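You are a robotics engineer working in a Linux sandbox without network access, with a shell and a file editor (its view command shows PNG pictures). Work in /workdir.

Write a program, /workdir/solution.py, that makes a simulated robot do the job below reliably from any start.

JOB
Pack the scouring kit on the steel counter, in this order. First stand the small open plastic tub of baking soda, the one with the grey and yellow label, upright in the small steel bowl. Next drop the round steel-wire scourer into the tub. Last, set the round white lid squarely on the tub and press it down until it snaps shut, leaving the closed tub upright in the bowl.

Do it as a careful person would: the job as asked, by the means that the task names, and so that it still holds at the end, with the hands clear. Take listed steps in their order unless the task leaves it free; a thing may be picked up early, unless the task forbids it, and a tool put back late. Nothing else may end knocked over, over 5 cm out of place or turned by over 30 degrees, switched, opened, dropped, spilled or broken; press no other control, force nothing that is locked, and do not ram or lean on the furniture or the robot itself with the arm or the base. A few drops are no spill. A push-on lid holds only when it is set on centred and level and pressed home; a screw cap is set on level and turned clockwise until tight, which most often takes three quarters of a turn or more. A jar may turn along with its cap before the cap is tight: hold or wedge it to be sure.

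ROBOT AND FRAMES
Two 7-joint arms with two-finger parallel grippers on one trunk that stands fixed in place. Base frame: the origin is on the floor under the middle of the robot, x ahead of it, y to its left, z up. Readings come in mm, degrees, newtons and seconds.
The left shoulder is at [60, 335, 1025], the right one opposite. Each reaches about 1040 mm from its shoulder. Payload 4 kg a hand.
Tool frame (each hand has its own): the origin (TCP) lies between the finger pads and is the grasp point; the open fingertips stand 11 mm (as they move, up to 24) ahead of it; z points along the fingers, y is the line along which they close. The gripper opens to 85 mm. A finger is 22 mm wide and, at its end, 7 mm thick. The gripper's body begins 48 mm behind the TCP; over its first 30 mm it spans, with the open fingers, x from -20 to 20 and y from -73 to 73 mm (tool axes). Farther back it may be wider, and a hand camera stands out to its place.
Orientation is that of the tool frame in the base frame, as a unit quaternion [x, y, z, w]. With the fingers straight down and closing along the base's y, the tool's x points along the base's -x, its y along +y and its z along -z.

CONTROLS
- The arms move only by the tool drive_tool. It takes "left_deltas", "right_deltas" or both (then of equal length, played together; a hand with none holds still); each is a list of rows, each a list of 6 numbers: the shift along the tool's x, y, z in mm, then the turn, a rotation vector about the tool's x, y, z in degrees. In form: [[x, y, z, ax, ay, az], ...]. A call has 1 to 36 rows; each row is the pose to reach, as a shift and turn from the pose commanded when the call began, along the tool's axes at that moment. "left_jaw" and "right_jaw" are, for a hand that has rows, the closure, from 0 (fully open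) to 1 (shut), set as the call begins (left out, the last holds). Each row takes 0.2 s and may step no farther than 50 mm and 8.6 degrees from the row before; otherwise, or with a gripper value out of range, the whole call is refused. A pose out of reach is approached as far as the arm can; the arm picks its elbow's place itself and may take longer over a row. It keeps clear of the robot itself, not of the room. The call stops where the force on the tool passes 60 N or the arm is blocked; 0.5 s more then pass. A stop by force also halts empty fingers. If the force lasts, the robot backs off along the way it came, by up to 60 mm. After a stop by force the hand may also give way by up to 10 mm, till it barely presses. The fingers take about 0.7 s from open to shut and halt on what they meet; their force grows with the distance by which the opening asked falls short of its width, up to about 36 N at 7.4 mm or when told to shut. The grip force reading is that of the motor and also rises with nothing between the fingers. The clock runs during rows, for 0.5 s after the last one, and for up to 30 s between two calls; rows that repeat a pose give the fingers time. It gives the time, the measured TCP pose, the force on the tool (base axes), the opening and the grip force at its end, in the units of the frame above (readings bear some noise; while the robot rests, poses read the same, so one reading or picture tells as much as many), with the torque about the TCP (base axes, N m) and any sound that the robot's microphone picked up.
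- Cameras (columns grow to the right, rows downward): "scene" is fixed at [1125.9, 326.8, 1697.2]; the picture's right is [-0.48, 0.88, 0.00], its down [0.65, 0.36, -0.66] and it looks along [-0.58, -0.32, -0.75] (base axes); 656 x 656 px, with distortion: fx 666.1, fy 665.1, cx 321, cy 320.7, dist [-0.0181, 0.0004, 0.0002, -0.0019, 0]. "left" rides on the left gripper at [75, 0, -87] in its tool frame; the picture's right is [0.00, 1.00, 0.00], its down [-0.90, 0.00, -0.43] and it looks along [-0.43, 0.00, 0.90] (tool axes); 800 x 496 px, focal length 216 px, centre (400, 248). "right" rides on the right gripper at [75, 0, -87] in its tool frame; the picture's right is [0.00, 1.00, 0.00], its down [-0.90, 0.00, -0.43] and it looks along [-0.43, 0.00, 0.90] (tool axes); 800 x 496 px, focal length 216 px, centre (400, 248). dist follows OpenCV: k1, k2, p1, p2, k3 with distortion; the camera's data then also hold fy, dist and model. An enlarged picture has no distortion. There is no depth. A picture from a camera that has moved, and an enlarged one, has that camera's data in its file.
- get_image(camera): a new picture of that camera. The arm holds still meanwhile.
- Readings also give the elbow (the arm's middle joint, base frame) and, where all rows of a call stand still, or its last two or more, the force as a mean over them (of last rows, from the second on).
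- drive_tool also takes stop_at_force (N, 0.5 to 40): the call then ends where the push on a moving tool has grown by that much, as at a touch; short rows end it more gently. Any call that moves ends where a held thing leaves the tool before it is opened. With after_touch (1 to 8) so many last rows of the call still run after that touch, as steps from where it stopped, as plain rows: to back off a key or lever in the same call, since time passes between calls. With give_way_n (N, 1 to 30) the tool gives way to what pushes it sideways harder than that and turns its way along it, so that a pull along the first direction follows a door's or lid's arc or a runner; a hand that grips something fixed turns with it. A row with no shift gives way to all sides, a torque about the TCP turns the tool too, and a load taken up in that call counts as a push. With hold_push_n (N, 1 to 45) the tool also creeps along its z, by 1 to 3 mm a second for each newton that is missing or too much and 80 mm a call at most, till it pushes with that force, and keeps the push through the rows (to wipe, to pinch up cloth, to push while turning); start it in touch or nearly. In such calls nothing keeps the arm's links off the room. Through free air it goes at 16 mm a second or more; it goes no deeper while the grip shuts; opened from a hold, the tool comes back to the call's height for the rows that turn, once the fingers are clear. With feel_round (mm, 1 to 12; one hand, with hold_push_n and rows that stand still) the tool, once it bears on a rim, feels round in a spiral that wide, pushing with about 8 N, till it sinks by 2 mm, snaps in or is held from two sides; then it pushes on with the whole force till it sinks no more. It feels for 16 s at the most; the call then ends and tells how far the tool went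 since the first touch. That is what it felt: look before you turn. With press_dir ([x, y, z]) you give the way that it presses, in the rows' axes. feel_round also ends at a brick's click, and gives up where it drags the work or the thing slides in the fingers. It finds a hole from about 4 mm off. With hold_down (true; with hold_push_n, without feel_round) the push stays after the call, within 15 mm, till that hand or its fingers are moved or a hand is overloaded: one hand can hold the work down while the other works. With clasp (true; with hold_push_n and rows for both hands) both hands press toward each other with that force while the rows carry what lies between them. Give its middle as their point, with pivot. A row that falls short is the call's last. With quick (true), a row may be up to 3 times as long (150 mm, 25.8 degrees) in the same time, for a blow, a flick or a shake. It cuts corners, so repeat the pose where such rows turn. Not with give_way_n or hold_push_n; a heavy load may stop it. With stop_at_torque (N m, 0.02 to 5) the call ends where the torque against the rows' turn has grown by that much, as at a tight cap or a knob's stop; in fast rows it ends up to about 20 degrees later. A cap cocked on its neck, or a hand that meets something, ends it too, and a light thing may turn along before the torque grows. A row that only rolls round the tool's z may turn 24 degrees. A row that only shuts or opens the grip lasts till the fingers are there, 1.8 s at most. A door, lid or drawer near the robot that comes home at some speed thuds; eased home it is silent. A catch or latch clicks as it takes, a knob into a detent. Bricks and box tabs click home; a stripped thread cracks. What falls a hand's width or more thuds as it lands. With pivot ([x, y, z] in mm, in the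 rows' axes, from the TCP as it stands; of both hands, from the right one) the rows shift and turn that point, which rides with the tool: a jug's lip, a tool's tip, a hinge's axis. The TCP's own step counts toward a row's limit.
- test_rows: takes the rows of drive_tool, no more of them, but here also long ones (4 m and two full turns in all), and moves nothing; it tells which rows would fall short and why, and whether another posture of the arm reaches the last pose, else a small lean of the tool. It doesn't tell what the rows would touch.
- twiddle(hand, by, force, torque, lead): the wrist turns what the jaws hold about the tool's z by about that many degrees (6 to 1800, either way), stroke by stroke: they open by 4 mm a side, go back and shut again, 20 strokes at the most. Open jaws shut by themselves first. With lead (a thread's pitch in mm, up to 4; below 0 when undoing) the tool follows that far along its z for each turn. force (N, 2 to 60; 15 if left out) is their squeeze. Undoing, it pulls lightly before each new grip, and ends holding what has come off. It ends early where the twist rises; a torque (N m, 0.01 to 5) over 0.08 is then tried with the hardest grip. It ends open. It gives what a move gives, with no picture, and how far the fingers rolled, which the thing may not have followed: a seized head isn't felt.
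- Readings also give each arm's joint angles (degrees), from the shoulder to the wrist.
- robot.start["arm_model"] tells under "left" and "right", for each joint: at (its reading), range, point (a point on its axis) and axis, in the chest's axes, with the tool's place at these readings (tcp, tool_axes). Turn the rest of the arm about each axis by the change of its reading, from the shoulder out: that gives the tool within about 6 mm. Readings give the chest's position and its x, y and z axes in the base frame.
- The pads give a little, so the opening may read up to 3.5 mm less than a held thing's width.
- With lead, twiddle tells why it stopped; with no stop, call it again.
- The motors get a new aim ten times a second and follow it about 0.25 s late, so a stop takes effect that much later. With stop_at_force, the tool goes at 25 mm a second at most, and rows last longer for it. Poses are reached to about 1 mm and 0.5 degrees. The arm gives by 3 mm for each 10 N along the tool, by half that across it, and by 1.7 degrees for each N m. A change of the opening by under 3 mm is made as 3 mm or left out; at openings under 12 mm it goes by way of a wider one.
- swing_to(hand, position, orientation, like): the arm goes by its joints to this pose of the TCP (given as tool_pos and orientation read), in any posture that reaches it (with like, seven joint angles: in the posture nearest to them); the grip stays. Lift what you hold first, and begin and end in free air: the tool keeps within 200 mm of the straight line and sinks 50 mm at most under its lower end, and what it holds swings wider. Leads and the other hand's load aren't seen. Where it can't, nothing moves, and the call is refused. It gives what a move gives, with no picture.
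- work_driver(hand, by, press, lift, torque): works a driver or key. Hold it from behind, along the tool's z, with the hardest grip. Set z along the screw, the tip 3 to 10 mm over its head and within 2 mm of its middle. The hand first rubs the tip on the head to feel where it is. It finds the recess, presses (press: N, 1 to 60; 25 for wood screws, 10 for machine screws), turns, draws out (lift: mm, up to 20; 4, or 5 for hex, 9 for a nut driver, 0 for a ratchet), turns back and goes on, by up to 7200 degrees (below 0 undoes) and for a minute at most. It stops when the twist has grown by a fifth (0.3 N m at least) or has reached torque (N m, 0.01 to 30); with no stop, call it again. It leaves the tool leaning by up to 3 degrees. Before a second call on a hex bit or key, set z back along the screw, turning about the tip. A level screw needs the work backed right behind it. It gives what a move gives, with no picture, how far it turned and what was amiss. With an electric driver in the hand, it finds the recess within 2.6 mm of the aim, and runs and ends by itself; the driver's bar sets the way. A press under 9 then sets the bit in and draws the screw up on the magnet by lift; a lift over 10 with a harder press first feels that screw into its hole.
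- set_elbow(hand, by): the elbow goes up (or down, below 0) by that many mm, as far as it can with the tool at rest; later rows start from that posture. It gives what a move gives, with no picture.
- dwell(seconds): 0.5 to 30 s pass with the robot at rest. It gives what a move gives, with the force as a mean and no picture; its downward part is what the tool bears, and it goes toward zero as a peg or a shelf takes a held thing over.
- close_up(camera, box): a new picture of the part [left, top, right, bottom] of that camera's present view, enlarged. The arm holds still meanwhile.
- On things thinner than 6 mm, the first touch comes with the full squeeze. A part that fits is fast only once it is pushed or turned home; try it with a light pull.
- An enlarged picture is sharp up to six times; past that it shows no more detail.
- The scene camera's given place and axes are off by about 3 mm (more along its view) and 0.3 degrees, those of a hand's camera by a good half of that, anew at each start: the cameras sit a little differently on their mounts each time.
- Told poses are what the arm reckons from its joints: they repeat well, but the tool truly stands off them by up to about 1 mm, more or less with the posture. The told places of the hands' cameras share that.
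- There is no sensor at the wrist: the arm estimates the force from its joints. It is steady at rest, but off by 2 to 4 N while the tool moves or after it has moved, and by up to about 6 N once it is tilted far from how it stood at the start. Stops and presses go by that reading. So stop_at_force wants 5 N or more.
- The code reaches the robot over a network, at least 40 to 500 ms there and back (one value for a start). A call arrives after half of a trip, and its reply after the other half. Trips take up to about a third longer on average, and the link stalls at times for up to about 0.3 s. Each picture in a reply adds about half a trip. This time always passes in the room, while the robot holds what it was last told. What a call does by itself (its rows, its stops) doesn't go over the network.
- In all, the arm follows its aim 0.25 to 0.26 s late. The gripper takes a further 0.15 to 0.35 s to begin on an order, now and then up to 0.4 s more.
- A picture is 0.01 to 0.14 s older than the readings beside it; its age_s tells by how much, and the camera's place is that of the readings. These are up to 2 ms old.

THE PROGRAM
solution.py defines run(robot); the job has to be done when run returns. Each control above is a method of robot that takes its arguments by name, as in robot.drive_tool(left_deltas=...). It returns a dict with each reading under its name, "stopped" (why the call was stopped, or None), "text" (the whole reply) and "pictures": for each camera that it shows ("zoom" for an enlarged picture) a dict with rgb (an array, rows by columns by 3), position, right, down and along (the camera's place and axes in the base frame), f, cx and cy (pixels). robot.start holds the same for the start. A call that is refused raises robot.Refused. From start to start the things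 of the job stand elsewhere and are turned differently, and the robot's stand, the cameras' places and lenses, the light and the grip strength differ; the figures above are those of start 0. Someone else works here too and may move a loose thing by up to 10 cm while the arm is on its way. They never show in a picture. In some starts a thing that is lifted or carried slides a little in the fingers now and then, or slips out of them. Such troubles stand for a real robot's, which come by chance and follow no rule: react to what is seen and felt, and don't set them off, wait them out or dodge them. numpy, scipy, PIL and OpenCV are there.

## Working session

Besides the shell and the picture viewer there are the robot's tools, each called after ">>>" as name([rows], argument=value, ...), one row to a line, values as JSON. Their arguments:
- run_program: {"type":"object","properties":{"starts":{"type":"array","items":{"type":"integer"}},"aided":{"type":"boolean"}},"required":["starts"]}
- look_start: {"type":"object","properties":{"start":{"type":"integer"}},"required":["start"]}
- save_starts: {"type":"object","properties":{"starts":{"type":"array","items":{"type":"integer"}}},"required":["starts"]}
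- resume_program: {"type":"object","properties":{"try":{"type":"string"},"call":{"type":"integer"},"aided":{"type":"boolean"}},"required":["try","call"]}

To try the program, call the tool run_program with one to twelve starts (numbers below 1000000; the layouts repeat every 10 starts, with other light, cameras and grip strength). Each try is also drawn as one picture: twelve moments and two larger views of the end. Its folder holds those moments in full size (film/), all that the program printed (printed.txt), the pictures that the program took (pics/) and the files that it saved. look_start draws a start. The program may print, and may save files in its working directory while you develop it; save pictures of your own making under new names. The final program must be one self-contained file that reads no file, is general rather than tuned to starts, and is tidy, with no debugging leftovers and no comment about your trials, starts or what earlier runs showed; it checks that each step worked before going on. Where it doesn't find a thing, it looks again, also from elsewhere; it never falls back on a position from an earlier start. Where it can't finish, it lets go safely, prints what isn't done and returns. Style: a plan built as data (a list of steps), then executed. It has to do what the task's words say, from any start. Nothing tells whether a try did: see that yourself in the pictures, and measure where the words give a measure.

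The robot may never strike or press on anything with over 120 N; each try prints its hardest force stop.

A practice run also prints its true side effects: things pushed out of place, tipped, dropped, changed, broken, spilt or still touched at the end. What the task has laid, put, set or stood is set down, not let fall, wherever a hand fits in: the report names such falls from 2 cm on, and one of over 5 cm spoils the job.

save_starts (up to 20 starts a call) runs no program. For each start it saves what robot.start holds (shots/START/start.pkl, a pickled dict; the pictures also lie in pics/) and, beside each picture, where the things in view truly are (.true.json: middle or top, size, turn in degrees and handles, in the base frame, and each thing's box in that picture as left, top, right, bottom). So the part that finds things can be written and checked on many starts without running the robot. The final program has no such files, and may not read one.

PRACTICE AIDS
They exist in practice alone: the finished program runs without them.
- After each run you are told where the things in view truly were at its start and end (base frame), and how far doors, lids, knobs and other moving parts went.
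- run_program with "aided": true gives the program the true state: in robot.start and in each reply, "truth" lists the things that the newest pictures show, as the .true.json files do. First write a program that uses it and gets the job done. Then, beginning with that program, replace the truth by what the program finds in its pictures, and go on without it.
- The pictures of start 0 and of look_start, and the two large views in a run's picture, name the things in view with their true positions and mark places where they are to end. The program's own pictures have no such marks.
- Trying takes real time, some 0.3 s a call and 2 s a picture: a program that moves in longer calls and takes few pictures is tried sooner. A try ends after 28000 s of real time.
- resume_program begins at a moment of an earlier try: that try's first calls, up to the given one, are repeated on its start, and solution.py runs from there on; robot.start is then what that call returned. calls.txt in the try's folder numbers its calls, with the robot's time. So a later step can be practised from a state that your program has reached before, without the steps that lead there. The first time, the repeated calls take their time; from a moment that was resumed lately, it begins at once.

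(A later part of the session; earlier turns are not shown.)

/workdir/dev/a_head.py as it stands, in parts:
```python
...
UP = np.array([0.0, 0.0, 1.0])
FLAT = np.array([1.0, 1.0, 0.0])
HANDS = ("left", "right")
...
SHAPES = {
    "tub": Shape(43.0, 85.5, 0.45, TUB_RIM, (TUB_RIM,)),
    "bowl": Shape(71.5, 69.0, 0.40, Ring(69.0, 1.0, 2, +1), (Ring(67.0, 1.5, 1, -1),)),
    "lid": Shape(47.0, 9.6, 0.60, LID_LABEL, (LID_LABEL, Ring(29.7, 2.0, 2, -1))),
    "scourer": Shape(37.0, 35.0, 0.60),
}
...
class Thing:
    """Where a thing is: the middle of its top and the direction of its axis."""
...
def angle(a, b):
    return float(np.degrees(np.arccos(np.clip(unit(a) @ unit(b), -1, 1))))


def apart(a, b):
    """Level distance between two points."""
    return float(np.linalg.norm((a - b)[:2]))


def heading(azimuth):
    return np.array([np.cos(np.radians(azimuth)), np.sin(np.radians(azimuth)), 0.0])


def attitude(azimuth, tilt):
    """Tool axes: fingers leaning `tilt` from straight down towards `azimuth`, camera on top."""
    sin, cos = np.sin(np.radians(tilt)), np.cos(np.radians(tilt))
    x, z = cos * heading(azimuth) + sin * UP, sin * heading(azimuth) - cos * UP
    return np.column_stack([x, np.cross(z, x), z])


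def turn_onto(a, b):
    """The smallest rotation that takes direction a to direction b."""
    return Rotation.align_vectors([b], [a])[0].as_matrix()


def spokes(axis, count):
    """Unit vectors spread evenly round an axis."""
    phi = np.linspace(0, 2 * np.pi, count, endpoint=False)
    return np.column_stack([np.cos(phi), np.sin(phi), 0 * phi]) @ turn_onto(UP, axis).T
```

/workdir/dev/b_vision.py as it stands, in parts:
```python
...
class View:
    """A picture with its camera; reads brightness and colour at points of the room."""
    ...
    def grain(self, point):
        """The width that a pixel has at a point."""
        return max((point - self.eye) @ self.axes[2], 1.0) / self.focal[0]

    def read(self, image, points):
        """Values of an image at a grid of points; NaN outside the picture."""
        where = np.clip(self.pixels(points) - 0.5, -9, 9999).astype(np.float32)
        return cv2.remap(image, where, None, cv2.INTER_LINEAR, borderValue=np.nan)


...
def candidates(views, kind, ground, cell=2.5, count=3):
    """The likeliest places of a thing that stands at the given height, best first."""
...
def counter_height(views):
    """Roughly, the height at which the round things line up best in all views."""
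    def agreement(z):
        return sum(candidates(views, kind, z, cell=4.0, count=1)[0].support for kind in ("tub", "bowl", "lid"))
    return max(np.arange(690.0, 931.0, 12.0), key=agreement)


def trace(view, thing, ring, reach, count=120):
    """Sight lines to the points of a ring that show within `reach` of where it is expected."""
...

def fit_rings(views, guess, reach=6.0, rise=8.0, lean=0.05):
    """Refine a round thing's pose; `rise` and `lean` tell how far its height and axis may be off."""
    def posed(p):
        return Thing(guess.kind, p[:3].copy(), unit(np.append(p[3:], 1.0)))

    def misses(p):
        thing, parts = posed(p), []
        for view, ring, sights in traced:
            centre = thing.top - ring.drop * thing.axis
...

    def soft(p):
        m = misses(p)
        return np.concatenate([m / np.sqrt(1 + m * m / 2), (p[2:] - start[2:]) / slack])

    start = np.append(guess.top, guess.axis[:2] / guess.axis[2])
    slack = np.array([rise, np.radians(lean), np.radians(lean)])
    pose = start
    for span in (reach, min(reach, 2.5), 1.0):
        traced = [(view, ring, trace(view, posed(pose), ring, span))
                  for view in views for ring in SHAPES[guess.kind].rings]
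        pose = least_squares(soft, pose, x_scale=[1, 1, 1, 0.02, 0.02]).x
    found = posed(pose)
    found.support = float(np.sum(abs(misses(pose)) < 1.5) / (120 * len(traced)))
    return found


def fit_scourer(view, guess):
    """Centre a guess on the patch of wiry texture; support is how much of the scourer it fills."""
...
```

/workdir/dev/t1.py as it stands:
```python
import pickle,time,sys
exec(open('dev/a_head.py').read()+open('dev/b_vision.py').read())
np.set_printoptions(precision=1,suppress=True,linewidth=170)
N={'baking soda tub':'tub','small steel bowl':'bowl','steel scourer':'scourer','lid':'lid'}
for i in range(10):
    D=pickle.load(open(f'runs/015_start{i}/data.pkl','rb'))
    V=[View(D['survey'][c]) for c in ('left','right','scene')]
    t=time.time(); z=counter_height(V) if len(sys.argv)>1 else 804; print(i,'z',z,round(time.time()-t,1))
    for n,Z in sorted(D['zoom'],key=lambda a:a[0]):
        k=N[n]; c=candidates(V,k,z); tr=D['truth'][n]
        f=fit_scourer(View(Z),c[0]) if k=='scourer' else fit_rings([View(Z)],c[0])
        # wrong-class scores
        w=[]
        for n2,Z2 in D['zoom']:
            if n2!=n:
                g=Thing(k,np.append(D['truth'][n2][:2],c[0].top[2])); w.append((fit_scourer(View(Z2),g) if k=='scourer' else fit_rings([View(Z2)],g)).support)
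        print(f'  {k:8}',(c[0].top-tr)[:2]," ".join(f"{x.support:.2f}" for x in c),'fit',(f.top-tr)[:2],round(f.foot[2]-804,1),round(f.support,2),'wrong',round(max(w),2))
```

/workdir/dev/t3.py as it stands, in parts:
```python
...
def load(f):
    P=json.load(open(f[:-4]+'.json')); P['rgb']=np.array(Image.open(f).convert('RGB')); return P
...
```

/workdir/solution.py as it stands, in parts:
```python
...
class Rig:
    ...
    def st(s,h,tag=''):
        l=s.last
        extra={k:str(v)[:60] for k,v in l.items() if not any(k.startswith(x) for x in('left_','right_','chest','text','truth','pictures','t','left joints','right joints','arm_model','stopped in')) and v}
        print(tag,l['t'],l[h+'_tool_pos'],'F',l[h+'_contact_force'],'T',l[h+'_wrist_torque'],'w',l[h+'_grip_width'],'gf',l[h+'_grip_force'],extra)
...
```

```bash
cd /workdir; python3 - <<'EOF'
b=open('dev/b_vision.py').read()
old=b[b.index('    for span in (reach, min(reach, 2.5), 1.0):'):b.index('        pose = least_squares')]
b=b.replace(old,'''    rings = SHAPES[guess.kind].rings
    for span, used in ((reach, rings[:1]), (2.5, rings[:1]), (1.0, rings)):
        traced = [(view, ring, trace(view, posed(pose), ring, span)) for view in views for ring in used]
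''')
b=b.replace('def fit_rings(views, guess, reach=6.0, rise=8.0, lean=0.05):','def fit_rings(views, guess, reach=12.0, rise=10.0, lean=0.05):')
open('dev/b_vision.py','w').write(b)
EOF
python3 dev/t1.py z | grep -v scourer | awk '{print $1,$(NF-3),$(NF-2),$NF}' | tr '\n' ';'
cat > dev/c_robot.py <<'EOF'


# --------------------------------------------------------------------------- the robot

UPPER_ARM, FOREARM, WRIST_TO_TCP = 420.8, 314.3, 309.5
OPEN = 85.0     # the jaws' widest opening
TOUCH = 6.0     # the force (N) that ends a careful move


class Setback(Exception):
    """Something went wrong that a new try may mend."""


class Link:
    """The robot's controls, with its latest readings and the sounds heard so far."""

    def __init__(self, robot):
        self.robot, self.readings, self.sounds = robot, dict(robot.start), []

    def call(self, control, **arguments):
        try:
            reply = getattr(self.robot, control)(**arguments)
        except self.robot.Refused as refusal:
            raise Setback(f"{control} was refused: {refusal}") from refusal
        self.readings.update(reply)
        if reply.get("heard"):
            self.sounds.append(str(reply["heard"]))
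        return reply


class Arm:
    def __init__(self, link, hand):
        self.link, self.hand = link, hand
        self.outward = 1 if hand == "left" else -1
        self.shoulder = np.add(link.readings["chest position"], [60.0, 335.0 * self.outward, 0.0])

    @property
    def position(self):
        return np.array(self.link.readings[f"{self.hand}_tool_pos"], float)

    @property
    def axes(self):
        return Rotation.from_quat(self.link.readings[f"{self.hand}_orientation"]).as_matrix()

    @property
    def width(self):
        return self.link.readings[f"{self.hand}_grip_width"]

    def posture(self, position, axes):
        """Rough joint angles, elbow up, for a pose; None where it is out of easy reach."""
        wrist = position - WRIST_TO_TCP * axes[:, 2] - self.shoulder
        span = np.linalg.norm(wrist)
        if not (290 < span < 724 and wrist[0] > 60):
            return None
        pan = np.degrees(np.arctan2(wrist[1], wrist[0]))
        lift = np.radians(angle(wrist, UP)) - np.arccos((UPPER_ARM**2 + span**2 - FOREARM**2) / (2 * UPPER_ARM * span))
        upper = UPPER_ARM * (np.sin(lift) * heading(pan) + np.cos(lift) * UP)
        if angle(wrist - upper, axes[:, 2]) > 108:
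            return None
        bend = angle(upper, wrist - upper)
        nod = angle(axes[:, 2], UP) - np.degrees(lift) - bend
        return [float(a) for a in (-self.outward * pan, np.degrees(lift), 0, bend, 0, nod, 0)]

    def drive(self, rows, jaw=None, **options):
        if jaw is not None:
            options[f"{self.hand}_jaw"] = float(1 - jaw / OPEN)
        return self.link.call("drive_tool", **{f"{self.hand}_deltas": np.asarray(rows, float).tolist()}, **options)

    def move(self, position, axes=None, step=24.0, touch=None):
        """Go straight to a pose at about `step` mm a row. Tells whether something stopped the hand."""
        shift = self.axes.T @ (position - self.position)
        turn = Rotation.from_matrix(np.eye(3) if axes is None else self.axes.T @ axes).as_rotvec(degrees=True)
        count = min(int(max(np.linalg.norm(shift) / step, np.linalg.norm(turn) / 4)) + 1, 36)
        done = np.arange(1, count + 1) / count
        if touch:
            return bool(self.drive(np.outer(done, np.append(shift, turn)), stop_at_force=touch)["stopped"])
        return bool(self.drive(np.outer(done * done * (3 - 2 * done), np.append(shift, turn)))["stopped"])

    def go(self, position, axes=None, step=24.0, touch=None):
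        """Move through free air, and make sure of arriving."""
        for _ in range(2):
            if self.move(position, axes, step, touch):
                raise Setback(f"the {self.hand} hand was stopped: {self.link.readings['stopped']}")
            if np.linalg.norm(position - self.position) < 2.5:
                return
        raise Setback(f"the {self.hand} hand fell short of its aim")

    def set_jaws(self, opening):
        self.drive(np.zeros((1, 6)), jaw=opening)
        self.drive(np.zeros((2, 6)))

    def swing(self, position, axes):
        self.link.call("swing_to", hand=self.hand, position=position.tolist(), like=self.posture(position, axes),
                       orientation=Rotation.from_matrix(axes).as_quat().tolist())


class Camera:
    """A camera that is fixed in the room or rides on an arm."""

    def __init__(self, link, name, arm=None):
        self.link, self.name, self.arm = link, name, arm
        self.whole = self.carrier_then = None

    def carrier(self):
        return (self.arm.position, self.arm.axes) if self.arm else (np.zeros(3), np.eye(3))

    def picture(self):
        self.whole = View(self.link.call("get_image", camera=self.name)["pictures"][self.name])
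        self.carrier_then = self.carrier()
        return self.whole

    def close_up(self, thing, margin=25.0):
        """An enlarged picture of the surroundings of a thing's top."""
        (origin, axes), (origin_then, axes_then) = self.carrier(), self.carrier_then
        rim = thing.top + (SHAPES[thing.kind].radius + margin) * spokes(thing.axis, 16)
        pixels = self.whole.pixels(origin_then + (rim - origin) @ axes @ axes_then.T)
        size = self.whole.size
        half = size * np.clip((np.ptp(pixels, axis=0) / size).max(), 1 / 6, 1) / 2
        middle = np.clip((pixels.min(axis=0) + pixels.max(axis=0)) / 2, half, size - half)
        box = [int(edge) for edge in (*(middle - half), *(middle + half))]
        return View(self.link.call("close_up", camera=self.name, box=box)["pictures"]["zoom"])
EOF
cat > dev/d_plan.py <<'EOF'


# --------------------------------------------------------------------------- grips and stances

@dataclass(frozen=True)
class Grip:
    """How a thing is held. Offsets are (ahead, across, up) from the middle of a thing's top."""
    tilts: tuple      # of the fingers from straight down, the best first
    offset: tuple     # of the TCP when it grips
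    opening: float    # of the jaws on the way in
    closing: float    # the opening asked for when they grip
    widths: tuple     # the range of openings read with the thing in them
    cruise: float     # height of the TCP over the counter while carrying
    looks: tuple      # (ahead, across) from which the goal shows past the load


GRIPS = {
    # One finger inside and one outside the wall: the tub is wider than the jaws.
    "tub": Grip((42, 50, 58, 30, 65), (-6, 41.5, 2), 30, 0, (2.5, 15), 180, ((-130, -45), (-70, -90), (-165, 0))),
    "scourer": Grip((42, 50, 58, 30, 65), (-4, 0, -4), OPEN, 52, (45, 66), 155, ((-115, 0), (-80, 80), (-80, -80))),
    # The lid is wider than the jaws too: their tips pinch it short of its widest point.
    "lid": Grip((60,), (-22, 0, 7), OPEN, 77, (83, 90), 150, ((-80, 110), (-80, -110), (-165, 0))),
}
EMPTY_LOOKS = ((-75, 0), (-115, 0), (-70, 70), (-70, -70))
CRUISE = 165.0      # height of an empty hand's TCP over the counter
SEAT_DEPTH = 63.0   # of the tub's foot below the bowl's lip
RELEASE = 27.0      # height of the TCP over the tub's rim at which open fingers clear it
SKIRT = 5.9         # how far the shut lid reaches down over the rim


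@dataclass(frozen=True)
class Stance:
    """The way a hand comes at a thing; `side` mirrors the offsets."""
    arm: Arm
    azimuth: float
    tilt: float
    side: int = 1

    @property
    def axes(self):
        return attitude(self.azimuth, self.tilt)

    def point(self, origin, ahead=0.0, across=0.0, up=0.0):
        return origin + ahead * heading(self.azimuth) + self.side * across * self.axes[:, 1] + up * UP

    def reaches(self, *positions):
        return all(self.arm.posture(position, self.axes) for position in positions)


def at_height(point, z):
    return np.append(point[:2], z)


def hand_hull(opening):
    """Points (tool frame) on the underside and the flanks of the hand."""
    half = opening / 2
    knuckle = 63 + 10 * opening / OPEN
    points = [(-11, half + 7, 12), (-11, half + 9, -15), (-14, half + 20, -32), (-20, knuckle, -48),
              (-20, knuckle, -78), (-20, 30, -48), (-40, 20, -70), (-54, 22, -85), (-54, 22, -122)]
    points += [(x, y, z) for z in (-100, -150, -200, -250) for x, y in ((0, 46), (-33, 33), (-46, 0))]
    return np.array(points + [(x, -y, z) for x, y, z in points], float)


def clearance(position, axes, opening, things):
    """The least gap between the hand and the things, if it comes down from above."""
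    hull = position + hand_hull(opening) @ axes.T
    return min((np.maximum(np.linalg.norm((hull - thing.top)[:, :2], axis=1) - SHAPES[thing.kind].radius,
                           hull[:, 2] - thing.top[2]).min() for thing in things), default=np.inf)


def best_stance(arm, tilt, side, grip, top, looks, others, ground, azimuths):
    """The cheapest (cost, stance) for holding a thing whose top is at `top`."""
    natural = np.degrees(np.arctan2(*(top - arm.shoulder)[1::-1]))
    choices = [(np.inf, None)]
    for azimuth in azimuths[abs(azimuths - natural) < 75]:
        stance = Stance(arm, azimuth, tilt, side)
        tcp = stance.point(top, *grip.offset)
        above = at_height(tcp, ground + grip.cruise)
        if not stance.reaches(tcp, above, stance.point(tcp, 6), stance.point(tcp, -20)):
            continue
        blind = [not stance.reaches(at_height(stance.point(top, *look), above[2])) for look in looks]
        if all(blind):
            continue
        gap = min(clearance(stance.point(tcp, back), stance.axes, grip.opening, others) for back in (0, -20))
        stretch = np.linalg.norm(tcp - WRIST_TO_TCP * stance.axes[:, 2] - arm.shoulder)
        cost = (((azimuth - natural) / 35) ** 2 + blind[0] + 0.3 * sum(blind) + (max(25 - gap, 0) / 8) ** 2
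                + (max(stretch - 670, 0) / 50) ** 2 + abs(natural) / 90)
        choices.append((cost, stance))
    return min(choices, key=lambda choice: choice[0])
EOF
```

```text
0 0 z 2.6;tub -0.9 1.0 0.24;lid -2.0 1.0 0.3;bowl 1.9 0.95 0.16;1 1 z 2.5;tub 1.2 1.0 0.13;lid -0.6 1.0 0.36;bowl 3.0 0.9 0.16;2 2 z 2.5;tub 3.8 1.0 0.17;lid 0.4 1.0 0.42;bowl 5.3 0.88 0.17;3 3 z 2.6;tub 4.9 1.0 0.27;lid -0.1 1.0 0.35;bowl 4.0 0.89 0.17;4 4 z 2.6;tub -4.3 1.0 0.16;lid -6.5 1.0 0.42;bowl -4.0 0.84 0.16;5 5 z 2.8;tub -0.8 1.0 0.11;lid -0.3 1.0 0.3;bowl -0.7 0.86 0.18;6 6 z 2.9;tub 0.8 0.07 0.22;lid 1.0 1.0 0.33;bowl 7.8 0.71 0.17;7 7 z 2.8;tub 3.4 1.0 0.11;lid 0.3 1.0 0.25;bowl 4.6 0.88 0.1;8 8 z 2.8;tub 3.5 1.0 0.12;lid -8.4 1.0 0.29;bowl -4.2 0.9 0.18;9 9 z 2.8;tub 5.4 1.0 0.12;lid -0.1 1.0 0.34;bowl 4.9 0.56 0.15;
```

```bash
cd /workdir; cat > dev/e_job.py <<'EOF'


# --------------------------------------------------------------------------- the job

LOOKOUTS = (((400, 280, 1160), 0, 38), ((560, 430, 1150), -10, 35), ((520, 170, 1220), 10, 35))
REST = ((330, 440, 1200), 0, 25)     # place, azimuth and tilt of the left hand; the right one mirrors them


class Job:
    """What is known of the counter, and the moves that the steps are made of."""

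    def __init__(self, robot):
        self.link = Link(robot)
        self.arms = [Arm(self.link, hand) for hand in HANDS]
        self.cameras = {arm.hand: Camera(self.link, arm.hand, arm) for arm in self.arms}
        self.cameras["scene"] = Camera(self.link, "scene")
        self.ground = None     # height of the counter
        self.things = {}       # where each thing that isn't held was last seen
        self.stance = None     # of the hand at work
        self.load = None       # the thing in that hand, in the tool frame
        self.missed_grips = 0

    @property
    def arm(self):
        return self.stance.arm

    # ---- seeing

    def measure(self, views, guess, **slack):
        """A thing's pose from enlarged pictures, or None if it isn't where guessed."""
        found = fit_scourer(views[-1], guess) if guess.kind == "scourer" else fit_rings(views, guess, **slack)
        return found if found.support >= SHAPES[guess.kind].enough else None

    def inspect(self, guess, camera=None, **slack):
        return self.measure([self.cameras[camera or self.arm.hand].close_up(guess)], guess, **slack)

    def search(self, kind, views, cameras):
        """Look for a thing anywhere on the counter."""
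        for guess in candidates(views, kind, self.ground):
            for camera in sorted(cameras, key=lambda name: self.cameras[name].whole.grain(guess.top)):
                found = self.inspect(guess, camera)
                if found:
                    return found
        return None

    def overview(self, lookout):
        self.withdraw()
        for arm in self.arms:
            self.park(arm, lookout)
        return [camera.picture() for camera in self.cameras.values()]

    def survey(self, kinds):
        """Find the things, from one lookout after another."""
        for kind in kinds:
            self.things.pop(kind, None)
        for lookout in LOOKOUTS:
            views = self.overview(lookout)
            if not self.things:
                self.ground = counter_height(views)
            for kind in (kind for kind in kinds if kind not in self.things):
                found = self.search(kind, views, self.cameras)
                if found:
                    self.things[kind] = found
            if all(kind in self.things for kind in kinds):
                return
        raise Setback("not found: " + ", ".join(kind for kind in kinds if kind not in self.things))

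    def look_at(self, kind, looks, height, count=1, **slack):
        """Measure a thing from close by, from `count` of the places given."""
        guess, views = self.things[kind], []
        places = [at_height(self.stance.point(guess.top, *look), self.ground + height) for look in looks]
        for place in filter(self.stance.reaches, places):
            self.arm.go(place, self.stance.axes)
            view = self.cameras[self.arm.hand].close_up(guess)
            found = self.measure([view], guess, **slack)
            if found:
                views.append(view)
                guess = self.things[kind] = self.measure(views, found, **slack) or found
            if len(views) == count:
                break
        if not views:
            raise Lost(kind)
        return guess

    def carried(self):
        """The load's pose in the room."""
        return replace(self.load, top=self.arm.position + self.arm.axes @ self.load.top, axis=self.arm.axes @ self.load.axis)

    def hold(self, thing):
        axes = self.arm.axes
        self.load = replace(thing, top=(thing.top - self.arm.position) @ axes, axis=thing.axis @ axes)

    def see_load(self):
        """Make sure that the load is still in the hand, and see how it sits there."""
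        guess = self.carried()
        narrowest, widest = GRIPS[guess.kind].widths
        seen = self.inspect(guess, reach=8.0, lean=5.0)
        if guess.kind == "scourer":
            held = seen and apart(seen.top, guess.top) < 25
        else:
            held = narrowest < self.arm.width < widest
        if not held:
            self.load = None
            raise Lost(guess.kind)
        self.hold(seen or guess)

    # ---- moving

    def park(self, arm, pose):
        place, azimuth, tilt = pose
        position = np.array(place, float) * [1, arm.outward, 1]
        if np.linalg.norm(arm.position - position) > 10:
            arm.swing(position, attitude(azimuth * arm.outward, tilt))

    def rise(self, height):
        self.arm.move(at_height(self.arm.position, max(self.ground + height, self.arm.position[2])), step=14.0)

    def withdraw(self):
        """Take the empty hand up from its work."""
        if self.stance:
            self.rise(CRUISE + 50)
            self.stance = None

    def bring(self, top, axis=UP, **manner):
        """Take the load's top to a place, with its axis as given."""
        axes = turn_onto(self.stance.axes @ self.load.axis, axis) @ self.stance.axes
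        self.arm.go(top - axes @ self.load.top, axes, **manner)

    def feel_down(self, depth):
        """Go down slowly till the hand or its load bears on something."""
        if not self.arm.move(self.arm.position - depth * UP, step=1.2, touch=TOUCH):
            raise Setback("nothing was felt below the hand")

    # ---- choosing a way in

    def others(self, *kinds):
        return [thing for kind, thing in self.things.items() if kind not in kinds]

    def pick_stance(self, arm, tilt, side, kind):
        azimuths = np.arange(-123.75, 124, 22.5) + 7.5 * (self.missed_grips % 3)
        return best_stance(arm, tilt, side, GRIPS[kind], self.things[kind].top, EMPTY_LOOKS,
                           self.others(kind), self.ground, azimuths)

    def goal_stance(self, arm, tilt, side, kind, goal):
        above = {"tub": SHAPES["tub"].height - SEAT_DEPTH, "scourer": RELEASE, "lid": SHAPES["lid"].height}[kind]
        return best_stance(arm, tilt, side, GRIPS[kind], self.things[goal].top + above * UP, GRIPS[kind].looks,
                           self.others(kind, "bowl", "tub"), self.ground, np.arange(-120.0, 121, 7.5))

    def choose(self, kind, goal):
        """The hand and stance that take a thing best and reach its goal too."""
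        choices = []
        for arm, (rank, tilt), side in product(self.arms, enumerate(GRIPS[kind].tilts), (1, -1)):
            cost, stance = self.pick_stance(arm, tilt, side, kind)
            choices.append((cost + self.goal_stance(arm, tilt, side, kind, goal)[0] + 0.5 * rank, stance))
        cost, stance = min(choices, key=lambda choice: choice[0])
        if cost == np.inf:
            raise Setback(f"no hand reaches both the {kind} and the {goal}")
        if not self.stance or self.arm is not stance.arm:
            self.withdraw()
            self.park(next(arm for arm in self.arms if arm is not stance.arm), REST)
        self.stance = stance

    # ---- picking up

    def pick_up(self, kind, goal):
        self.choose(kind, goal)
        self.arm.set_jaws(OPEN)
        expected = self.things[kind]
        thing = self.look_at(kind, EMPTY_LOOKS, CRUISE)
        if apart(thing.top, expected.top) > 25:
            raise Setback(f"the {kind} has moved")
        grip = GRIPS[kind]
        tcp = {"tub": self.straddle_wall, "scourer": self.straddle_scourer, "lid": self.meet_lid}[kind](thing)
        self.arm.set_jaws(grip.closing)
        if not grip.widths[0] < self.arm.width < grip.widths[1]:
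            self.missed_grips += 1
            self.arm.set_jaws(grip.opening)
            raise Setback(f"the {kind} was not gripped")
        self.hold(replace(thing, top=self.stance.point(tcp, *np.negative(grip.offset))))
        del self.things[kind]
        self.rise(grip.cruise)
        self.see_load()

    def descend(self, thing, tcp):
        """Come down beside a thing, and see that it is still there."""
        self.arm.go(at_height(tcp, thing.top[2] + 40), self.stance.axes)
        self.arm.go(tcp, self.stance.axes, step=5.0, touch=TOUCH + 2)
        seen = self.inspect(thing)
        if not seen or apart(seen.top, thing.top) > 8:
            raise Lost(thing.kind)

    def feel_counter(self, thing, tcp):
        """Come down beside a low thing till the open fingertips touch the counter."""
        tip_drop = 11 * (abs(self.stance.axes[2, 0]) + abs(self.stance.axes[2, 2]))
        self.descend(thing, at_height(tcp, self.ground + tip_drop + 10))
        self.feel_down(24)
        self.ground = self.arm.position[2] - tip_drop
        return self.ground + SHAPES[thing.kind].height + GRIPS[thing.kind].offset[2]

    def straddle_wall(self, tub):
        tcp = self.stance.point(tub.top, *GRIPS["tub"].offset)
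        self.arm.set_jaws(GRIPS["tub"].opening)
        self.descend(tub, tcp)
        return tcp

    def straddle_scourer(self, scourer):
        tcp = self.stance.point(scourer.top, *GRIPS["scourer"].offset)
        tcp[2] = self.feel_counter(scourer, tcp)
        self.arm.go(tcp, self.stance.axes)
        return tcp

    def meet_lid(self, lid):
        """Skim the open fingertips over the counter till they push the lid a little."""
        tcp = self.stance.point(lid.top, *GRIPS["lid"].offset)
        behind = self.stance.point(tcp, -20)
        tcp[2] = behind[2] = self.feel_counter(lid, behind)
        tcp = self.stance.point(tcp, 3)
        self.arm.go(behind, self.stance.axes)
        self.arm.go(tcp, self.stance.axes, step=2.0)
        return tcp

    # ---- delivering

    def approach(self, goal, count=1, **slack):
        """Carry the load to where its goal shows, and measure the two with the same camera."""
        kind, expected = self.load.kind, self.things[goal]
        stance = self.goal_stance(self.arm, self.stance.tilt, self.stance.side, kind, goal)[1]
        if not stance:
            raise Setback(f"the {goal} is out of reach")
        self.stance = stance
        target = self.look_at(goal, GRIPS[kind].looks, GRIPS[kind].cruise, count, **slack)
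        if apart(target.top, expected.top) > 25:
            raise Setback(f"the {goal} has moved")
        self.see_load()
        return target

    def stand_tub(self):
        bowl = self.approach("bowl", count=2)
        seated = bowl.top + (SHAPES["tub"].height - SEAT_DEPTH) * UP
        self.bring(seated + (SEAT_DEPTH + 20) * UP)
        self.bring(seated + 14 * UP, step=5.0, touch=TOUCH)
        self.see_load()
        self.bring(seated + 9 * UP, step=5.0, touch=TOUCH)
        self.feel_down(20)
        self.let_go()

    def drop_scourer(self):
        tub = self.approach("tub")
        rim = at_height(tub.top, self.ground + SHAPES["bowl"].height - SEAT_DEPTH + SHAPES["tub"].height)
        release = rim + RELEASE * UP - FLAT * (self.stance.axes @ self.load.top)
        self.arm.go(release + 25 * UP)
        self.arm.go(release, step=3.0, touch=TOUCH + 2)
        self.arm.set_jaws(OPEN)
        self.load = None
        self.arm.go(release + 25 * UP)
        self.arm.set_jaws(0)
        self.arm.move(rim - 4 * UP - self.stance.axes @ [-11, 0, 24.5], step=3.0, touch=TOUCH + 4)
        self.rise(CRUISE)

    def snap_lid(self):
        tub = self.approach("tub", count=2, lean=5.0)
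        resting = tub.top + SHAPES["lid"].height * tub.axis
        self.bring(resting + 14 * tub.axis, tub.axis)
        self.see_load()
        self.bring(resting + 3 * tub.axis, tub.axis, step=3.0, touch=TOUCH)
        self.link.sounds.clear()
        self.arm.drive(np.zeros((10, 6)), hold_push_n=30, feel_round=4, press_dir=(-tub.axis @ self.arm.axes).tolist())
        if not any("snap" in sound for sound in self.link.sounds):
            raise Setback("the lid did not snap")
        self.let_go()

    def let_go(self):
        """Open the fingers from a load that is borne, and take them clear of it."""
        thing = self.carried()
        self.arm.set_jaws(GRIPS[thing.kind].opening)
        self.things[thing.kind], self.load = thing, None
        if thing.kind == "lid":
            self.arm.move(self.stance.point(self.arm.position, -20), step=5.0)
        self.arm.move(self.arm.position + 35 * UP, step=7.0)
        self.rise(CRUISE)

    # ---- checking

    def tub_stands(self):
        self.arm.set_jaws(OPEN)
        tub = self.look_at("tub", EMPTY_LOOKS[1:], CRUISE + 15, lean=5.0)
        bowl = self.inspect(self.things["bowl"]) or self.things["bowl"]
        if apart(tub.foot, bowl.top) > 12 or tub.lean > 5:
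            raise Setback("the tub does not stand upright in the bowl")

    def scourer_inside(self):
        self.arm.set_jaws(OPEN)
        self.look_at("tub", EMPTY_LOOKS, CRUISE + 15, lean=5.0)

    def lid_shut(self):
        self.look_at("lid", EMPTY_LOOKS[1:], CRUISE + 15, lean=5.0)

    def recover(self, setback):
        """Get clear, and find again what was lost."""
        if self.stance:
            self.rise(GRIPS[self.load.kind].cruise if self.load else CRUISE)
        if isinstance(setback, Lost):
            kind = setback.kind
            if self.load:
                found = self.search(kind, [camera.picture() for camera in self.cameras.values()], self.cameras)
                if found:
                    self.things[kind] = found
            else:
                self.survey([kind])


# --------------------------------------------------------------------------- the plan

@dataclass(frozen=True)
class Step:
    words: str
    thing: str
    goal: str
    deliver: callable
    check: callable


PLAN = [
    Step("stand the tub in the bowl", "tub", "bowl", Job.stand_tub, Job.tub_stands),
    Step("drop the scourer into the tub", "scourer", "tub", Job.drop_scourer, Job.scourer_inside),
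    Step("snap the lid onto the tub", "lid", "tub", Job.snap_lid, Job.lid_shut),
]
TRIES = 6


def carry_out(job, step):
    for _ in range(TRIES):
        try:
            if not job.load:
                job.pick_up(step.thing, step.goal)
            step.deliver(job)
            step.check(job)
            return
        except Setback as setback:
            print(f"Trying again to {step.words}: {setback}.")
            job.recover(setback)
    raise Setback("too many tries")


def run(robot):
    job, undone = Job(robot), list(PLAN)
    try:
        job.survey(list(SHAPES))
        while undone:
            carry_out(job, undone[0])
            print(f"Done: {undone.pop(0).words}.")
    except Setback as setback:
        print(f"Not done ({setback}): " + "; ".join(step.words for step in undone))
    job.withdraw()
    for arm in job.arms:
        job.park(arm, REST)
EOF
python3 - <<'EOF'
c=open('/workdir/dev/c_robot.py').read()
c=c.replace('''class Link:''','''class Lost(Setback):
    def __init__(self, kind):
        super().__init__(f"the {kind} is not where it was")
        self.kind = kind


class Link:''',1)
open('/workdir/dev/c_robot.py','w').write(c)
EOF
cat > dev/z_debug.py <<'EOF'


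# ---------------- dev only
np.set_printoptions(precision=1, suppress=True, linewidth=170)
_N = {'baking soda tub': 'tub', 'small steel bowl': 'bowl', 'steel scourer': 'scourer', 'lid': 'lid'}
TRUTH = {}; _n = [0]
_call = Link.call
def _dcall(self, control, **a):
    r = _call(self, control, **a); _n[0] += 1
    for t in r.get('truth') or []:
        if t['name'] in _N: TRUTH[_N[t['name']]] = t
    if control == 'drive_tool' and (r.get('stopped') or r.get('heard') or 'hold_push_n' in a):
        h = 'left' if 'left_deltas' in a else 'right'
        print(f'   [{_n[0]}] stop', r[h + '_tool_pos'], 'F', r[h + '_contact_force'], 'w', r[h + '_grip_width'], r[h + '_grip_force'], str(r.get('stopped')).split('hand): ')[-1][:200 if 'hold_push_n' in a else 40], r.get('heard') or '')
    return r
Link.call = _dcall
def _tr(kind):
    t = TRUTH.get(kind)
    return None if not t else (np.array(t['centre'], float), t.get('tilt'), t.get('top_z'))
_measure = Job.measure
def _dmeasure(self, views, guess, **s):
    f = fit_scourer(views[-1], guess) if guess.kind == "scourer" else fit_rings(views, guess, **s)
    t = _tr(guess.kind); mid = (f.top + f.foot) / 2
    print(f'   [{_n[0]}] see {guess.kind} x{len(views)} sup {f.support:.2f} at', mid, 'lean', np.degrees(f.axis[:2]), *(('err', mid - t[0], 'true tilt', t[1], t[2] or '') if t else ()))
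    return f if f.support >= SHAPES[guess.kind].enough else None
Job.measure = _dmeasure
def _wrap(name, after):
    fn = getattr(Job, name)
    def w(self, *a, **k):
        r = fn(self, *a, **k); after(self, *a); return r
    setattr(Job, name, w)
def _st(self, *a): print(f' [{_n[0]}] stance', a, self.arm.hand, self.stance.azimuth, self.stance.tilt, self.stance.side, 'ground', round(self.ground, 1), 'joints', np.round(self.link.readings[self.arm.hand + '_joint angles']))
_wrap('choose', _st); _wrap('approach', _st)
_wrap('see_load', lambda s: print('     load', s.load.top, 'w', s.arm.width, 'gf', s.link.readings[s.arm.hand + '_grip_force']))
EOF
cat > dev/build.sh <<'EOF'
#!/bin/bash
cd /workdir; cat dev/a_head.py dev/b_vision.py dev/c_robot.py dev/d_plan.py dev/e_job.py > solution.py
for f in "$@"; do cat dev/$f.py >> solution.py; done; python3 -c "import ast;ast.parse(open('solution.py').read())"
EOF
chmod +x dev/build.sh; dev/build.sh z_debug
cat > dev/t5.py <<'EOF'
exec(''.join(open(f'dev/{n}.py').read() for n in('a_head','b_vision','c_robot','d_plan','e_job')))
import time
L=[((787,-154),(851,103),(667,-2),(675,300)),((802,-23),(534,158),(649,-311),(600,334)),((797,-9),(808,171),(540,-329),(539,300)),((654,-219),(810,90),(670,-90),(513,200)),((693,85),(865,295),(824,-186),(685,250)),((620,0),(763,-36),(762,-475),(668,200)),((968,-35),(771,132),(814,-54),(744,300)),((827,-165),(798,170),(741,-327),(624,300)),((712,-172),(762,263),(421,-304),(518,250)),((731,-91),(928,161),(853,-106),(639,250))]
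class R: start={'chest position':[0,0,1025]}
for i,l in enumerate(L):
    j=Job(R); j.ground=804; j.park=lambda *a:0; j.withdraw=lambda:0
    j.things={k:Thing(k,np.array([*p,804+SHAPES[k].height])) for k,p in zip(('tub','bowl','scourer','lid'),l)}
    o=[]; t=time.time()
    for s in PLAN:
        j.choose(s.thing,s.goal); st=j.stance; c=j.pick_stance(st.arm,st.tilt,st.side,s.thing)[0]; g=j.goal_stance(st.arm,st.tilt,st.side,s.thing,s.goal)
        gap=clearance(st.point(j.things[s.thing].top,*GRIPS[s.thing].offset),st.axes,GRIPS[s.thing].opening,j.others(s.thing))
        o.append(f'{st.arm.hand[0]} t{st.tilt} s{st.side:+} az{st.azimuth:.0f}>{g[1].azimuth:.0f} c{c:.1f}+{g[0]:.1f} gap{gap:.0f}')
        if s.thing=='tub': j.things['tub']=Thing('tub',j.things['bowl'].top+22.5*UP)
        else: del j.things[s.thing]
    print(i,' | '.join(o),round(time.time()-t,1))
EOF
python3 dev/t5.py
```

```text
0 l t42 s-1 az-34>-15 c0.4+0.2 gap71 | l t42 s+1 az-34>-15 c0.3+0.2 gap100 | l t60 s+1 az-11>-15 c0.7+0.2 gap182 0.8
1 r t42 s+1 az34>45 c0.4+0.5 gap142 | r t42 s+1 az11>45 c0.1+0.5 gap339 | l t60 s-1 az-34>-52 c1.2+1.7 gap75 1.0
2 l t42 s+1 az-34>-15 c0.3+0.1 gap63 | l t42 s+1 az-56>-15 c0.6+0.1 gap393 | r t60 s+1 az56>38 c0.6+0.4 gap179 0.8
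3 r t42 s+1 az11>30 c0.1+0.3 gap99 | l t42 s+1 az-34>-15 c0.4+0.2 gap97 | r t60 s+1 az56>30 c0.6+0.3 gap202 1.0
4 l t42 s+1 az-11>0 c0.3+0.0 gap100 | l t50 s+1 az-34>0 c0.5+0.0 gap242 | l t60 s+1 az11>0 c0.4+0.0 gap135 0.7
5 r t42 s+1 az34>22 c0.3+0.3 gap43 | r t42 s+1 az-11>22 c0.1+0.3 gap287 | l t60 s+1 az-11>-30 c0.4+0.3 gap155 1.1
6 r t58 s+1 az11>30 c0.3+0.4 gap52 | r t42 s+1 az11>30 c0.3+0.4 gap55 | l t60 s+1 az-11>-15 c0.1+0.2 gap62 0.9
7 r t42 s+1 az11>30 c0.1+0.5 gap67 | r t42 s+1 az11>38 c0.1+0.6 gap380 | r t60 s+1 az56>38 c0.6+0.4 gap85 0.9
8 l t42 s+1 az-34>-8 c0.4+0.1 gap152 | l t42 s+1 az-56>-8 c0.7+0.1 gap366 | r t60 s+1 az56>38 c0.6+0.5 gap148 1.0
9 l t42 s+1 az-34>-15 c0.4+0.2 gap101 | l t42 s+1 az-34>-15 c0.7+0.2 gap120 | l t60 s+1 az-34>-15 c0.9+0.1 gap238 0.6
```

>>> run_program(starts=[0], aided=true)

```text
start 0: the program ran to its end; ended at 237 s after 152 calls; force stops 0; side effects: none; picture: runs/018_start0/film.png
truly, at the start (base frame, mm): baking soda tub middle [787.0, -154.0, 847.0], turned -60.0 degrees; small steel bowl middle [851.0, 103.0, 839.0], turned -41.0 degrees; steel scourer middle [667.0, -2.0, 822.0], turned 145.0 degrees; lid middle [675.0, 300.0, 809.0], turned -90.0 degrees
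truly, at the end (base frame, mm): baking soda tub middle [851.0, 103.0, 853.0], turned -44.0 degrees; small steel bowl middle [851.0, 103.0, 839.0], turned -41.0 degrees; steel scourer middle [851.0, 103.0, 870.0]
.2 855.7] lean [0.4 0.6] err [-0.7 -1.8  2.7] true tilt 0 
   [108] see tub x1 sup 0.98 at [850.3 101.2 855.7] lean [0.4 0.6] err [-0.7 -1.8  2.7] true tilt 0 
   [110] see tub x1 sup 1.00 at [851.3 102.7 854.7] lean [0.3 0.1] err [ 0.3 -0.3  1.7] true tilt 0 
   [110] see tub x2 sup 0.88 at [851.7 102.2 854.2] lean [-0.   0.2] err [ 0.7 -0.8  1.2] true tilt 0 
   [111] see lid x1 sup 0.17 at [827.4 229.6 949.6] lean [-2.3 -0.4] err [ 72.4 -18.4 140.6] true tilt 0 
Trying again to snap the lid onto the tub: the lid is not where it was.
   [119] see lid x1 sup 1.00 at [754.  249.3 809.1] lean [ 0. -0.] err [-1.   1.3  0.1] true tilt 0 
 [120] stance ('lid', 'tub') left -11.25 60 1 ground 804.5 joints [  6. -22.  -7. 114.   7.  51. -16.]
   [124] see lid x1 sup 1.00 at [756.3 246.5 808.8] lean [ 0. -0.] err [ 1.3 -1.5 -0.2] true tilt 0 
   [124] see lid x1 sup 1.00 at [756.3 246.5 808.8] lean [ 0. -0.] err [ 1.3 -1.5 -0.2] true tilt 0 
   [127] see lid x1 sup 1.00 at [756.2 246.4 809.5] lean [ 0. -0.] err [ 1.2 -1.6  0.5] true tilt 0 
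   [128] stop [715.6, 254.8, 819.4] F [-0.1, 0.1, -0.3] w 84.8 0.2 the force on the tool changed by as much 
   [134] see lid x1 sup 1.00 at [764.2 243.5 942.9] lean [ 0.  -0.1] err [ 2.2 -1.5  0.9] true tilt 0 
     load [ 7.8  1.4 27.2] w 84.5 gf 28.5
   [136] see tub x1 sup 0.97 at [850.9 101.3 855.8] lean [0.4 0.6] err [-0.1 -1.7  2.8] true tilt 0 
   [136] see tub x1 sup 0.97 at [850.9 101.3 855.8] lean [0.4 0.6] err [-0.1 -1.7  2.8] true tilt 0 
   [138] see tub x1 sup 1.00 at [851.3 102.6 854.7] lean [0.3 0.1] err [ 0.3 -0.4  1.7] true tilt 0 
   [138] see tub x2 sup 0.81 at [851.5 102.4 854.5] lean [0.3 0.1] err [ 0.5 -0.6  1.5] true tilt 0 
   [139] see lid x1 sup 1.00 at [830.5 220.8 942.2] lean [-0.4 -0.2] err [ 1.5 -1.2  0.2] true tilt 0 
     load [ 7.4  1.2 27.5] w 84.5 gf 28.2
 [139] stance ('tub',) left -15.0 60 1 ground 804.4 joints [ -8.  43. -18.  97.  10. -17.   6.]
   [141] see lid x1 sup 1.00 at [852.4 102.4 916. ] lean [ 0.3 -0. ] err [ 1.4 -1.6  1. ] true tilt 0 
     load [ 7.2  1.9 27.8] w 84.5 gf 28.0
   [143] stop [825.3, 111.4, 906.7] F [-0.9, -1.3, 1.9] w 84.2 21.6 it sank and bears again, or is held from two sides; the commanded pose is now the measured one snap
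   [150] see lid x1 sup 1.00 at [852.6 102.5 894.9] lean [-0.8  0.9] err [ 1.6 -1.5 -0.1] true tilt 1 
   [150] see lid x1 sup 1.00 at [852.6 102.5 894.9] lean [-0.8  0.9] err [ 1.6 -1.5 -0.1] true tilt 1 
Done: snap the lid onto the tub.
```

```bash
cd /workdir; uniq runs/018_start0/printed.txt | cut -c1-170 | head -70
```

```text
   [6] see tub x1 sup 0.82 at [ 792.7 -146.8  860.5] lean [-0. -0.] err [ 5.7  7.2 13.5] true tilt 0 
   [7] see bowl x1 sup 1.00 at [855.8 107.6 851.9] lean [-0.  0.] err [ 4.8  4.6 12.9] true tilt 0 
   [8] see lid x1 sup 1.00 at [673.9 301.5 809.6] lean [ 0. -0.] err [-1.1  1.5  0.6] true tilt 0 
   [9] see scourer x1 sup 0.68 at [660.   -7.  815.5] lean [0. 0.] err [-7.  -5.  -6.5] true tilt 0 
 [10] stance ('tub', 'bowl') left -33.75 42 1 ground 798.0 joints [  6. -22.  -7. 114.   7.  51. -16.]
   [15] see tub x1 sup 1.00 at [ 787.8 -155.6  848.3] lean [ 0. -0.] err [ 0.8 -1.6  1.3] true tilt 0 
   [15] see tub x1 sup 1.00 at [ 787.7 -155.6  848.3] lean [ 0. -0.] err [ 0.7 -1.6  1.3] true tilt 0 
   [20] see tub x1 sup 0.36 at [ 793.7 -144.9  853.4] lean [ 0. -0.] err [-17.3 -77.9   6.4] true tilt 0 
Trying again to stand the tub in the bowl: the tub is not where it was.
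   [28] see tub x1 sup 0.82 at [816.5 -61.  860.6] lean [-0. -0.] err [ 5.5  6.  13.6] true tilt 0 
 [29] stance ('tub', 'bowl') left -33.75 42 1 ground 798.0 joints [  8. -22.  -6. 114.   8.  51. -17.]
   [33] see tub x1 sup 1.00 at [811.8 -69.2 848. ] lean [ 0. -0.] err [ 0.8 -2.2  1. ] true tilt 0 
   [38] see tub x1 sup 0.78 at [811.6 -69.4 848.5] lean [ 0. -0.] err [ 0.6 -2.4  1.5] true tilt 0 
   [42] see tub x1 sup 0.75 at [811.6 -75.6 930.6] lean [0.2 3.3] err [ 0.6 -2.6  1.6] true tilt 3 
     load [  3.5 -37.2   8.9] w 6.9 gf 35.7
   [44] see bowl x1 sup 1.00 at [851.3 101.9 840.4] lean [0. 0.] err [ 0.3 -1.1  1.4] true tilt 0 
   [46] see bowl x1 sup 0.89 at [851.6 102.4 840.4] lean [0. 0.] err [ 0.6 -0.6  1.4] true tilt 0 
   [46] see bowl x2 sup 0.93 at [851.5 102.  840.2] lean [0. 0.] err [ 0.5 -1.   1.2] true tilt 0 
   [47] see tub x1 sup 0.76 at [833.6 242.6 926.9] lean [-3.   3.6] err [ 0.6 -2.4  1.9] true tilt 4 
     load [  0.5 -37.9  13.8] w 5.9 gf 34.7
 [47] stance ('bowl',) left -15.0 42 1 ground 798.0 joints [ -4.  42. -19.  75.  17.  23.  -4.]
   [50] see tub x1 sup 0.73 at [852.4 102.5 868.2] lean [ 1.2 -0.6] err [ 1.4 -1.5  1.2] true tilt 1 
     load [  1.8 -37.9  14.5] w 5.9 gf 34.7
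   [52] stop [831.8, 67.4, 905.7] F [-1.2, 0.0, -1.7] w 5.9 34.1 the force on the tool changed by as much 
   [60] see tub x1 sup 1.00 at [851.1 101.8 855.1] lean [0.4 0.4] err [ 0.1 -1.2  2.1] true tilt 0 
   [61] see bowl x1 sup 1.00 at [851.  101.9 840.7] lean [0.1 0. ] err [-0.  -1.1  1.7] true tilt 0 
Done: stand the tub in the bowl.
 [61] stance ('scourer', 'tub') left -33.75 42 1 ground 798.0 joints [ 11.  34. -10.  87.  22.  18. -21.]
   [65] see scourer x1 sup 0.84 at [671.   -6.5 815.5] lean [0. 0.] err [ 4.  -4.5 -6.5] true tilt 0 
   [68] see scourer x1 sup 0.62 at [671.   -4.  815.5] lean [0. 0.] err [ 4.  -2.  -6.5] true tilt 0 
   [69] stop [668.1, -4.1, 820.0] F [-0.3, 0.1, 0.4] w 85.1 0.2 the force on the tool changed by as much 
   [74] see scourer x1 sup 0.71 at [670.4  -8.  945.8] lean [0. 0.] err [ 1.4 -3.   3.8] true tilt None 960.0
     load [6.3 2.  0.4] w 53.1 gf 3.7
   [76] see tub x1 sup 1.00 at [851.  101.9 855. ] lean [0.3 0.4] err [ 0.  -1.1  2. ] true tilt 0 
   [77] see scourer x1 sup 0.60 at [743.5 129.3 946.5] lean [0. 0.] err [ 1.5 -1.7  3.5] true tilt None 960.0
     load [ 5.7  0.7 -0.2] w 53.1 gf 4.1
 [77] stance ('tub',) left -15.0 42 1 ground 804.5 joints [ 13.  35.  -6.  90.  20.  13. -19.]
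   [90] see tub x1 sup 0.99 at [851.  101.9 855.3] lean [0.8 0.4] err [ 0.  -1.1  2.3] true tilt 0 
Done: drop the scourer into the tub.
 [90] stance ('lid', 'tub') left -11.25 60 1 ground 804.5 joints [ 10.  39. -11.  78.  20.  22. -17.]
   [94] see lid x1 sup 1.00 at [676.5 298.6 808.7] lean [ 0. -0.] err [ 1.5 -1.4 -0.3] true tilt 0 
   [97] see lid x1 sup 1.00 at [676.5 298.2 809.5] lean [ 0. -0.] err [ 1.5 -1.8  0.5] true tilt 0 
   [98] stop [635.3, 306.9, 819.5] F [0.1, 0.4, 0.4] w 85.1 0.1 the force on the tool changed by as much 
   [104] see lid x1 sup 1.00 at [682.9 296.6 941.9] lean [ 0.  -0.1] err [ 1.9 -1.4  0.9] true tilt 0 
     load [ 6.1  1.2 26.5] w 85.1 gf 32.8
   [105] stop [670.3, 263.9, 954.0] F [-0.5, -0.3, -2.6] w 76.9 0.0 the held thing left the tool; the comman 
Trying again to snap the lid onto the tub: the left hand was stopped: stopped in row 4 (left hand): the held thing left the tool; the commanded pose is now the measured o
   [108] see tub x1 sup 0.98 at [850.3 101.2 855.7] lean [0.4 0.6] err [-0.7 -1.8  2.7] true tilt 0 
   [110] see tub x1 sup 1.00 at [851.3 102.7 854.7] lean [0.3 0.1] err [ 0.3 -0.3  1.7] true tilt 0 
   [110] see tub x2 sup 0.88 at [851.7 102.2 854.2] lean [-0.   0.2] err [ 0.7 -0.8  1.2] true tilt 0 
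   [111] see lid x1 sup 0.17 at [827.4 229.6 949.6] lean [-2.3 -0.4] err [ 72.4 -18.4 140.6] true tilt 0 
Trying again to snap the lid onto the tub: the lid is not where it was.
   [119] see lid x1 sup 1.00 at [754.  249.3 809.1] lean [ 0. -0.] err [-1.   1.3  0.1] true tilt 0 
 [120] stance ('lid', 'tub') left -11.25 60 1 ground 804.5 joints [  6. -22.  -7. 114.   7.  51. -16.]
   [124] see lid x1 sup 1.00 at [756.3 246.5 808.8] lean [ 0. -0.] err [ 1.3 -1.5 -0.2] true tilt 0 
   [127] see lid x1 sup 1.00 at [756.2 246.4 809.5] lean [ 0. -0.] err [ 1.2 -1.6  0.5] true tilt 0 
   [128] stop [715.6, 254.8, 819.4] F [-0.1, 0.1, -0.3] w 84.8 0.2 the force on the tool changed by as much 
   [134] see lid x1 sup 1.00 at [764.2 243.5 942.9] lean [ 0.  -0.1] err [ 2.2 -1.5  0.9] true tilt 0 
     load [ 7.8  1.4 27.2] w 84.5 gf 28.5
   [136] see tub x1 sup 0.97 at [850.9 101.3 855.8] lean [0.4 0.6] err [-0.1 -1.7  2.8] true tilt 0 
   [138] see tub x1 sup 1.00 at [851.3 102.6 854.7] lean [0.3 0.1] err [ 0.3 -0.4  1.7] true tilt 0 
   [138] see tub x2 sup 0.81 at [851.5 102.4 854.5] lean [0.3 0.1] err [ 0.5 -0.6  1.5] true tilt 0 
   [139] see lid x1 sup 1.00 at [830.5 220.8 942.2] lean [-0.4 -0.2] err [ 1.5 -1.2  0.2] true tilt 0 
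     load [ 7.4  1.2 27.5] w 84.5 gf 28.2
 [139] stance ('tub',) left -15.0 60 1 ground 804.4 joints [ -8.  43. -18.  97.  10. -17.   6.]
   [141] see lid x1 sup 1.00 at [852.4 102.4 916. ] lean [ 0.3 -0. ] err [ 1.4 -1.6  1. ] true tilt 0 
     load [ 7.2  1.9 27.8] w 84.5 gf 28.0
   [143] stop [825.3, 111.4, 906.7] F [-0.9, -1.3, 1.9] w 84.2 21.6 it sank and bears again, or is held from two sides; the commanded pose is now the measured one snap
   [150] see lid x1 sup 1.00 at [852.6 102.5 894.9] lean [-0.8  0.9] err [ 1.6 -1.5 -0.1] true tilt 1 
Done: snap the lid onto the tub.
```

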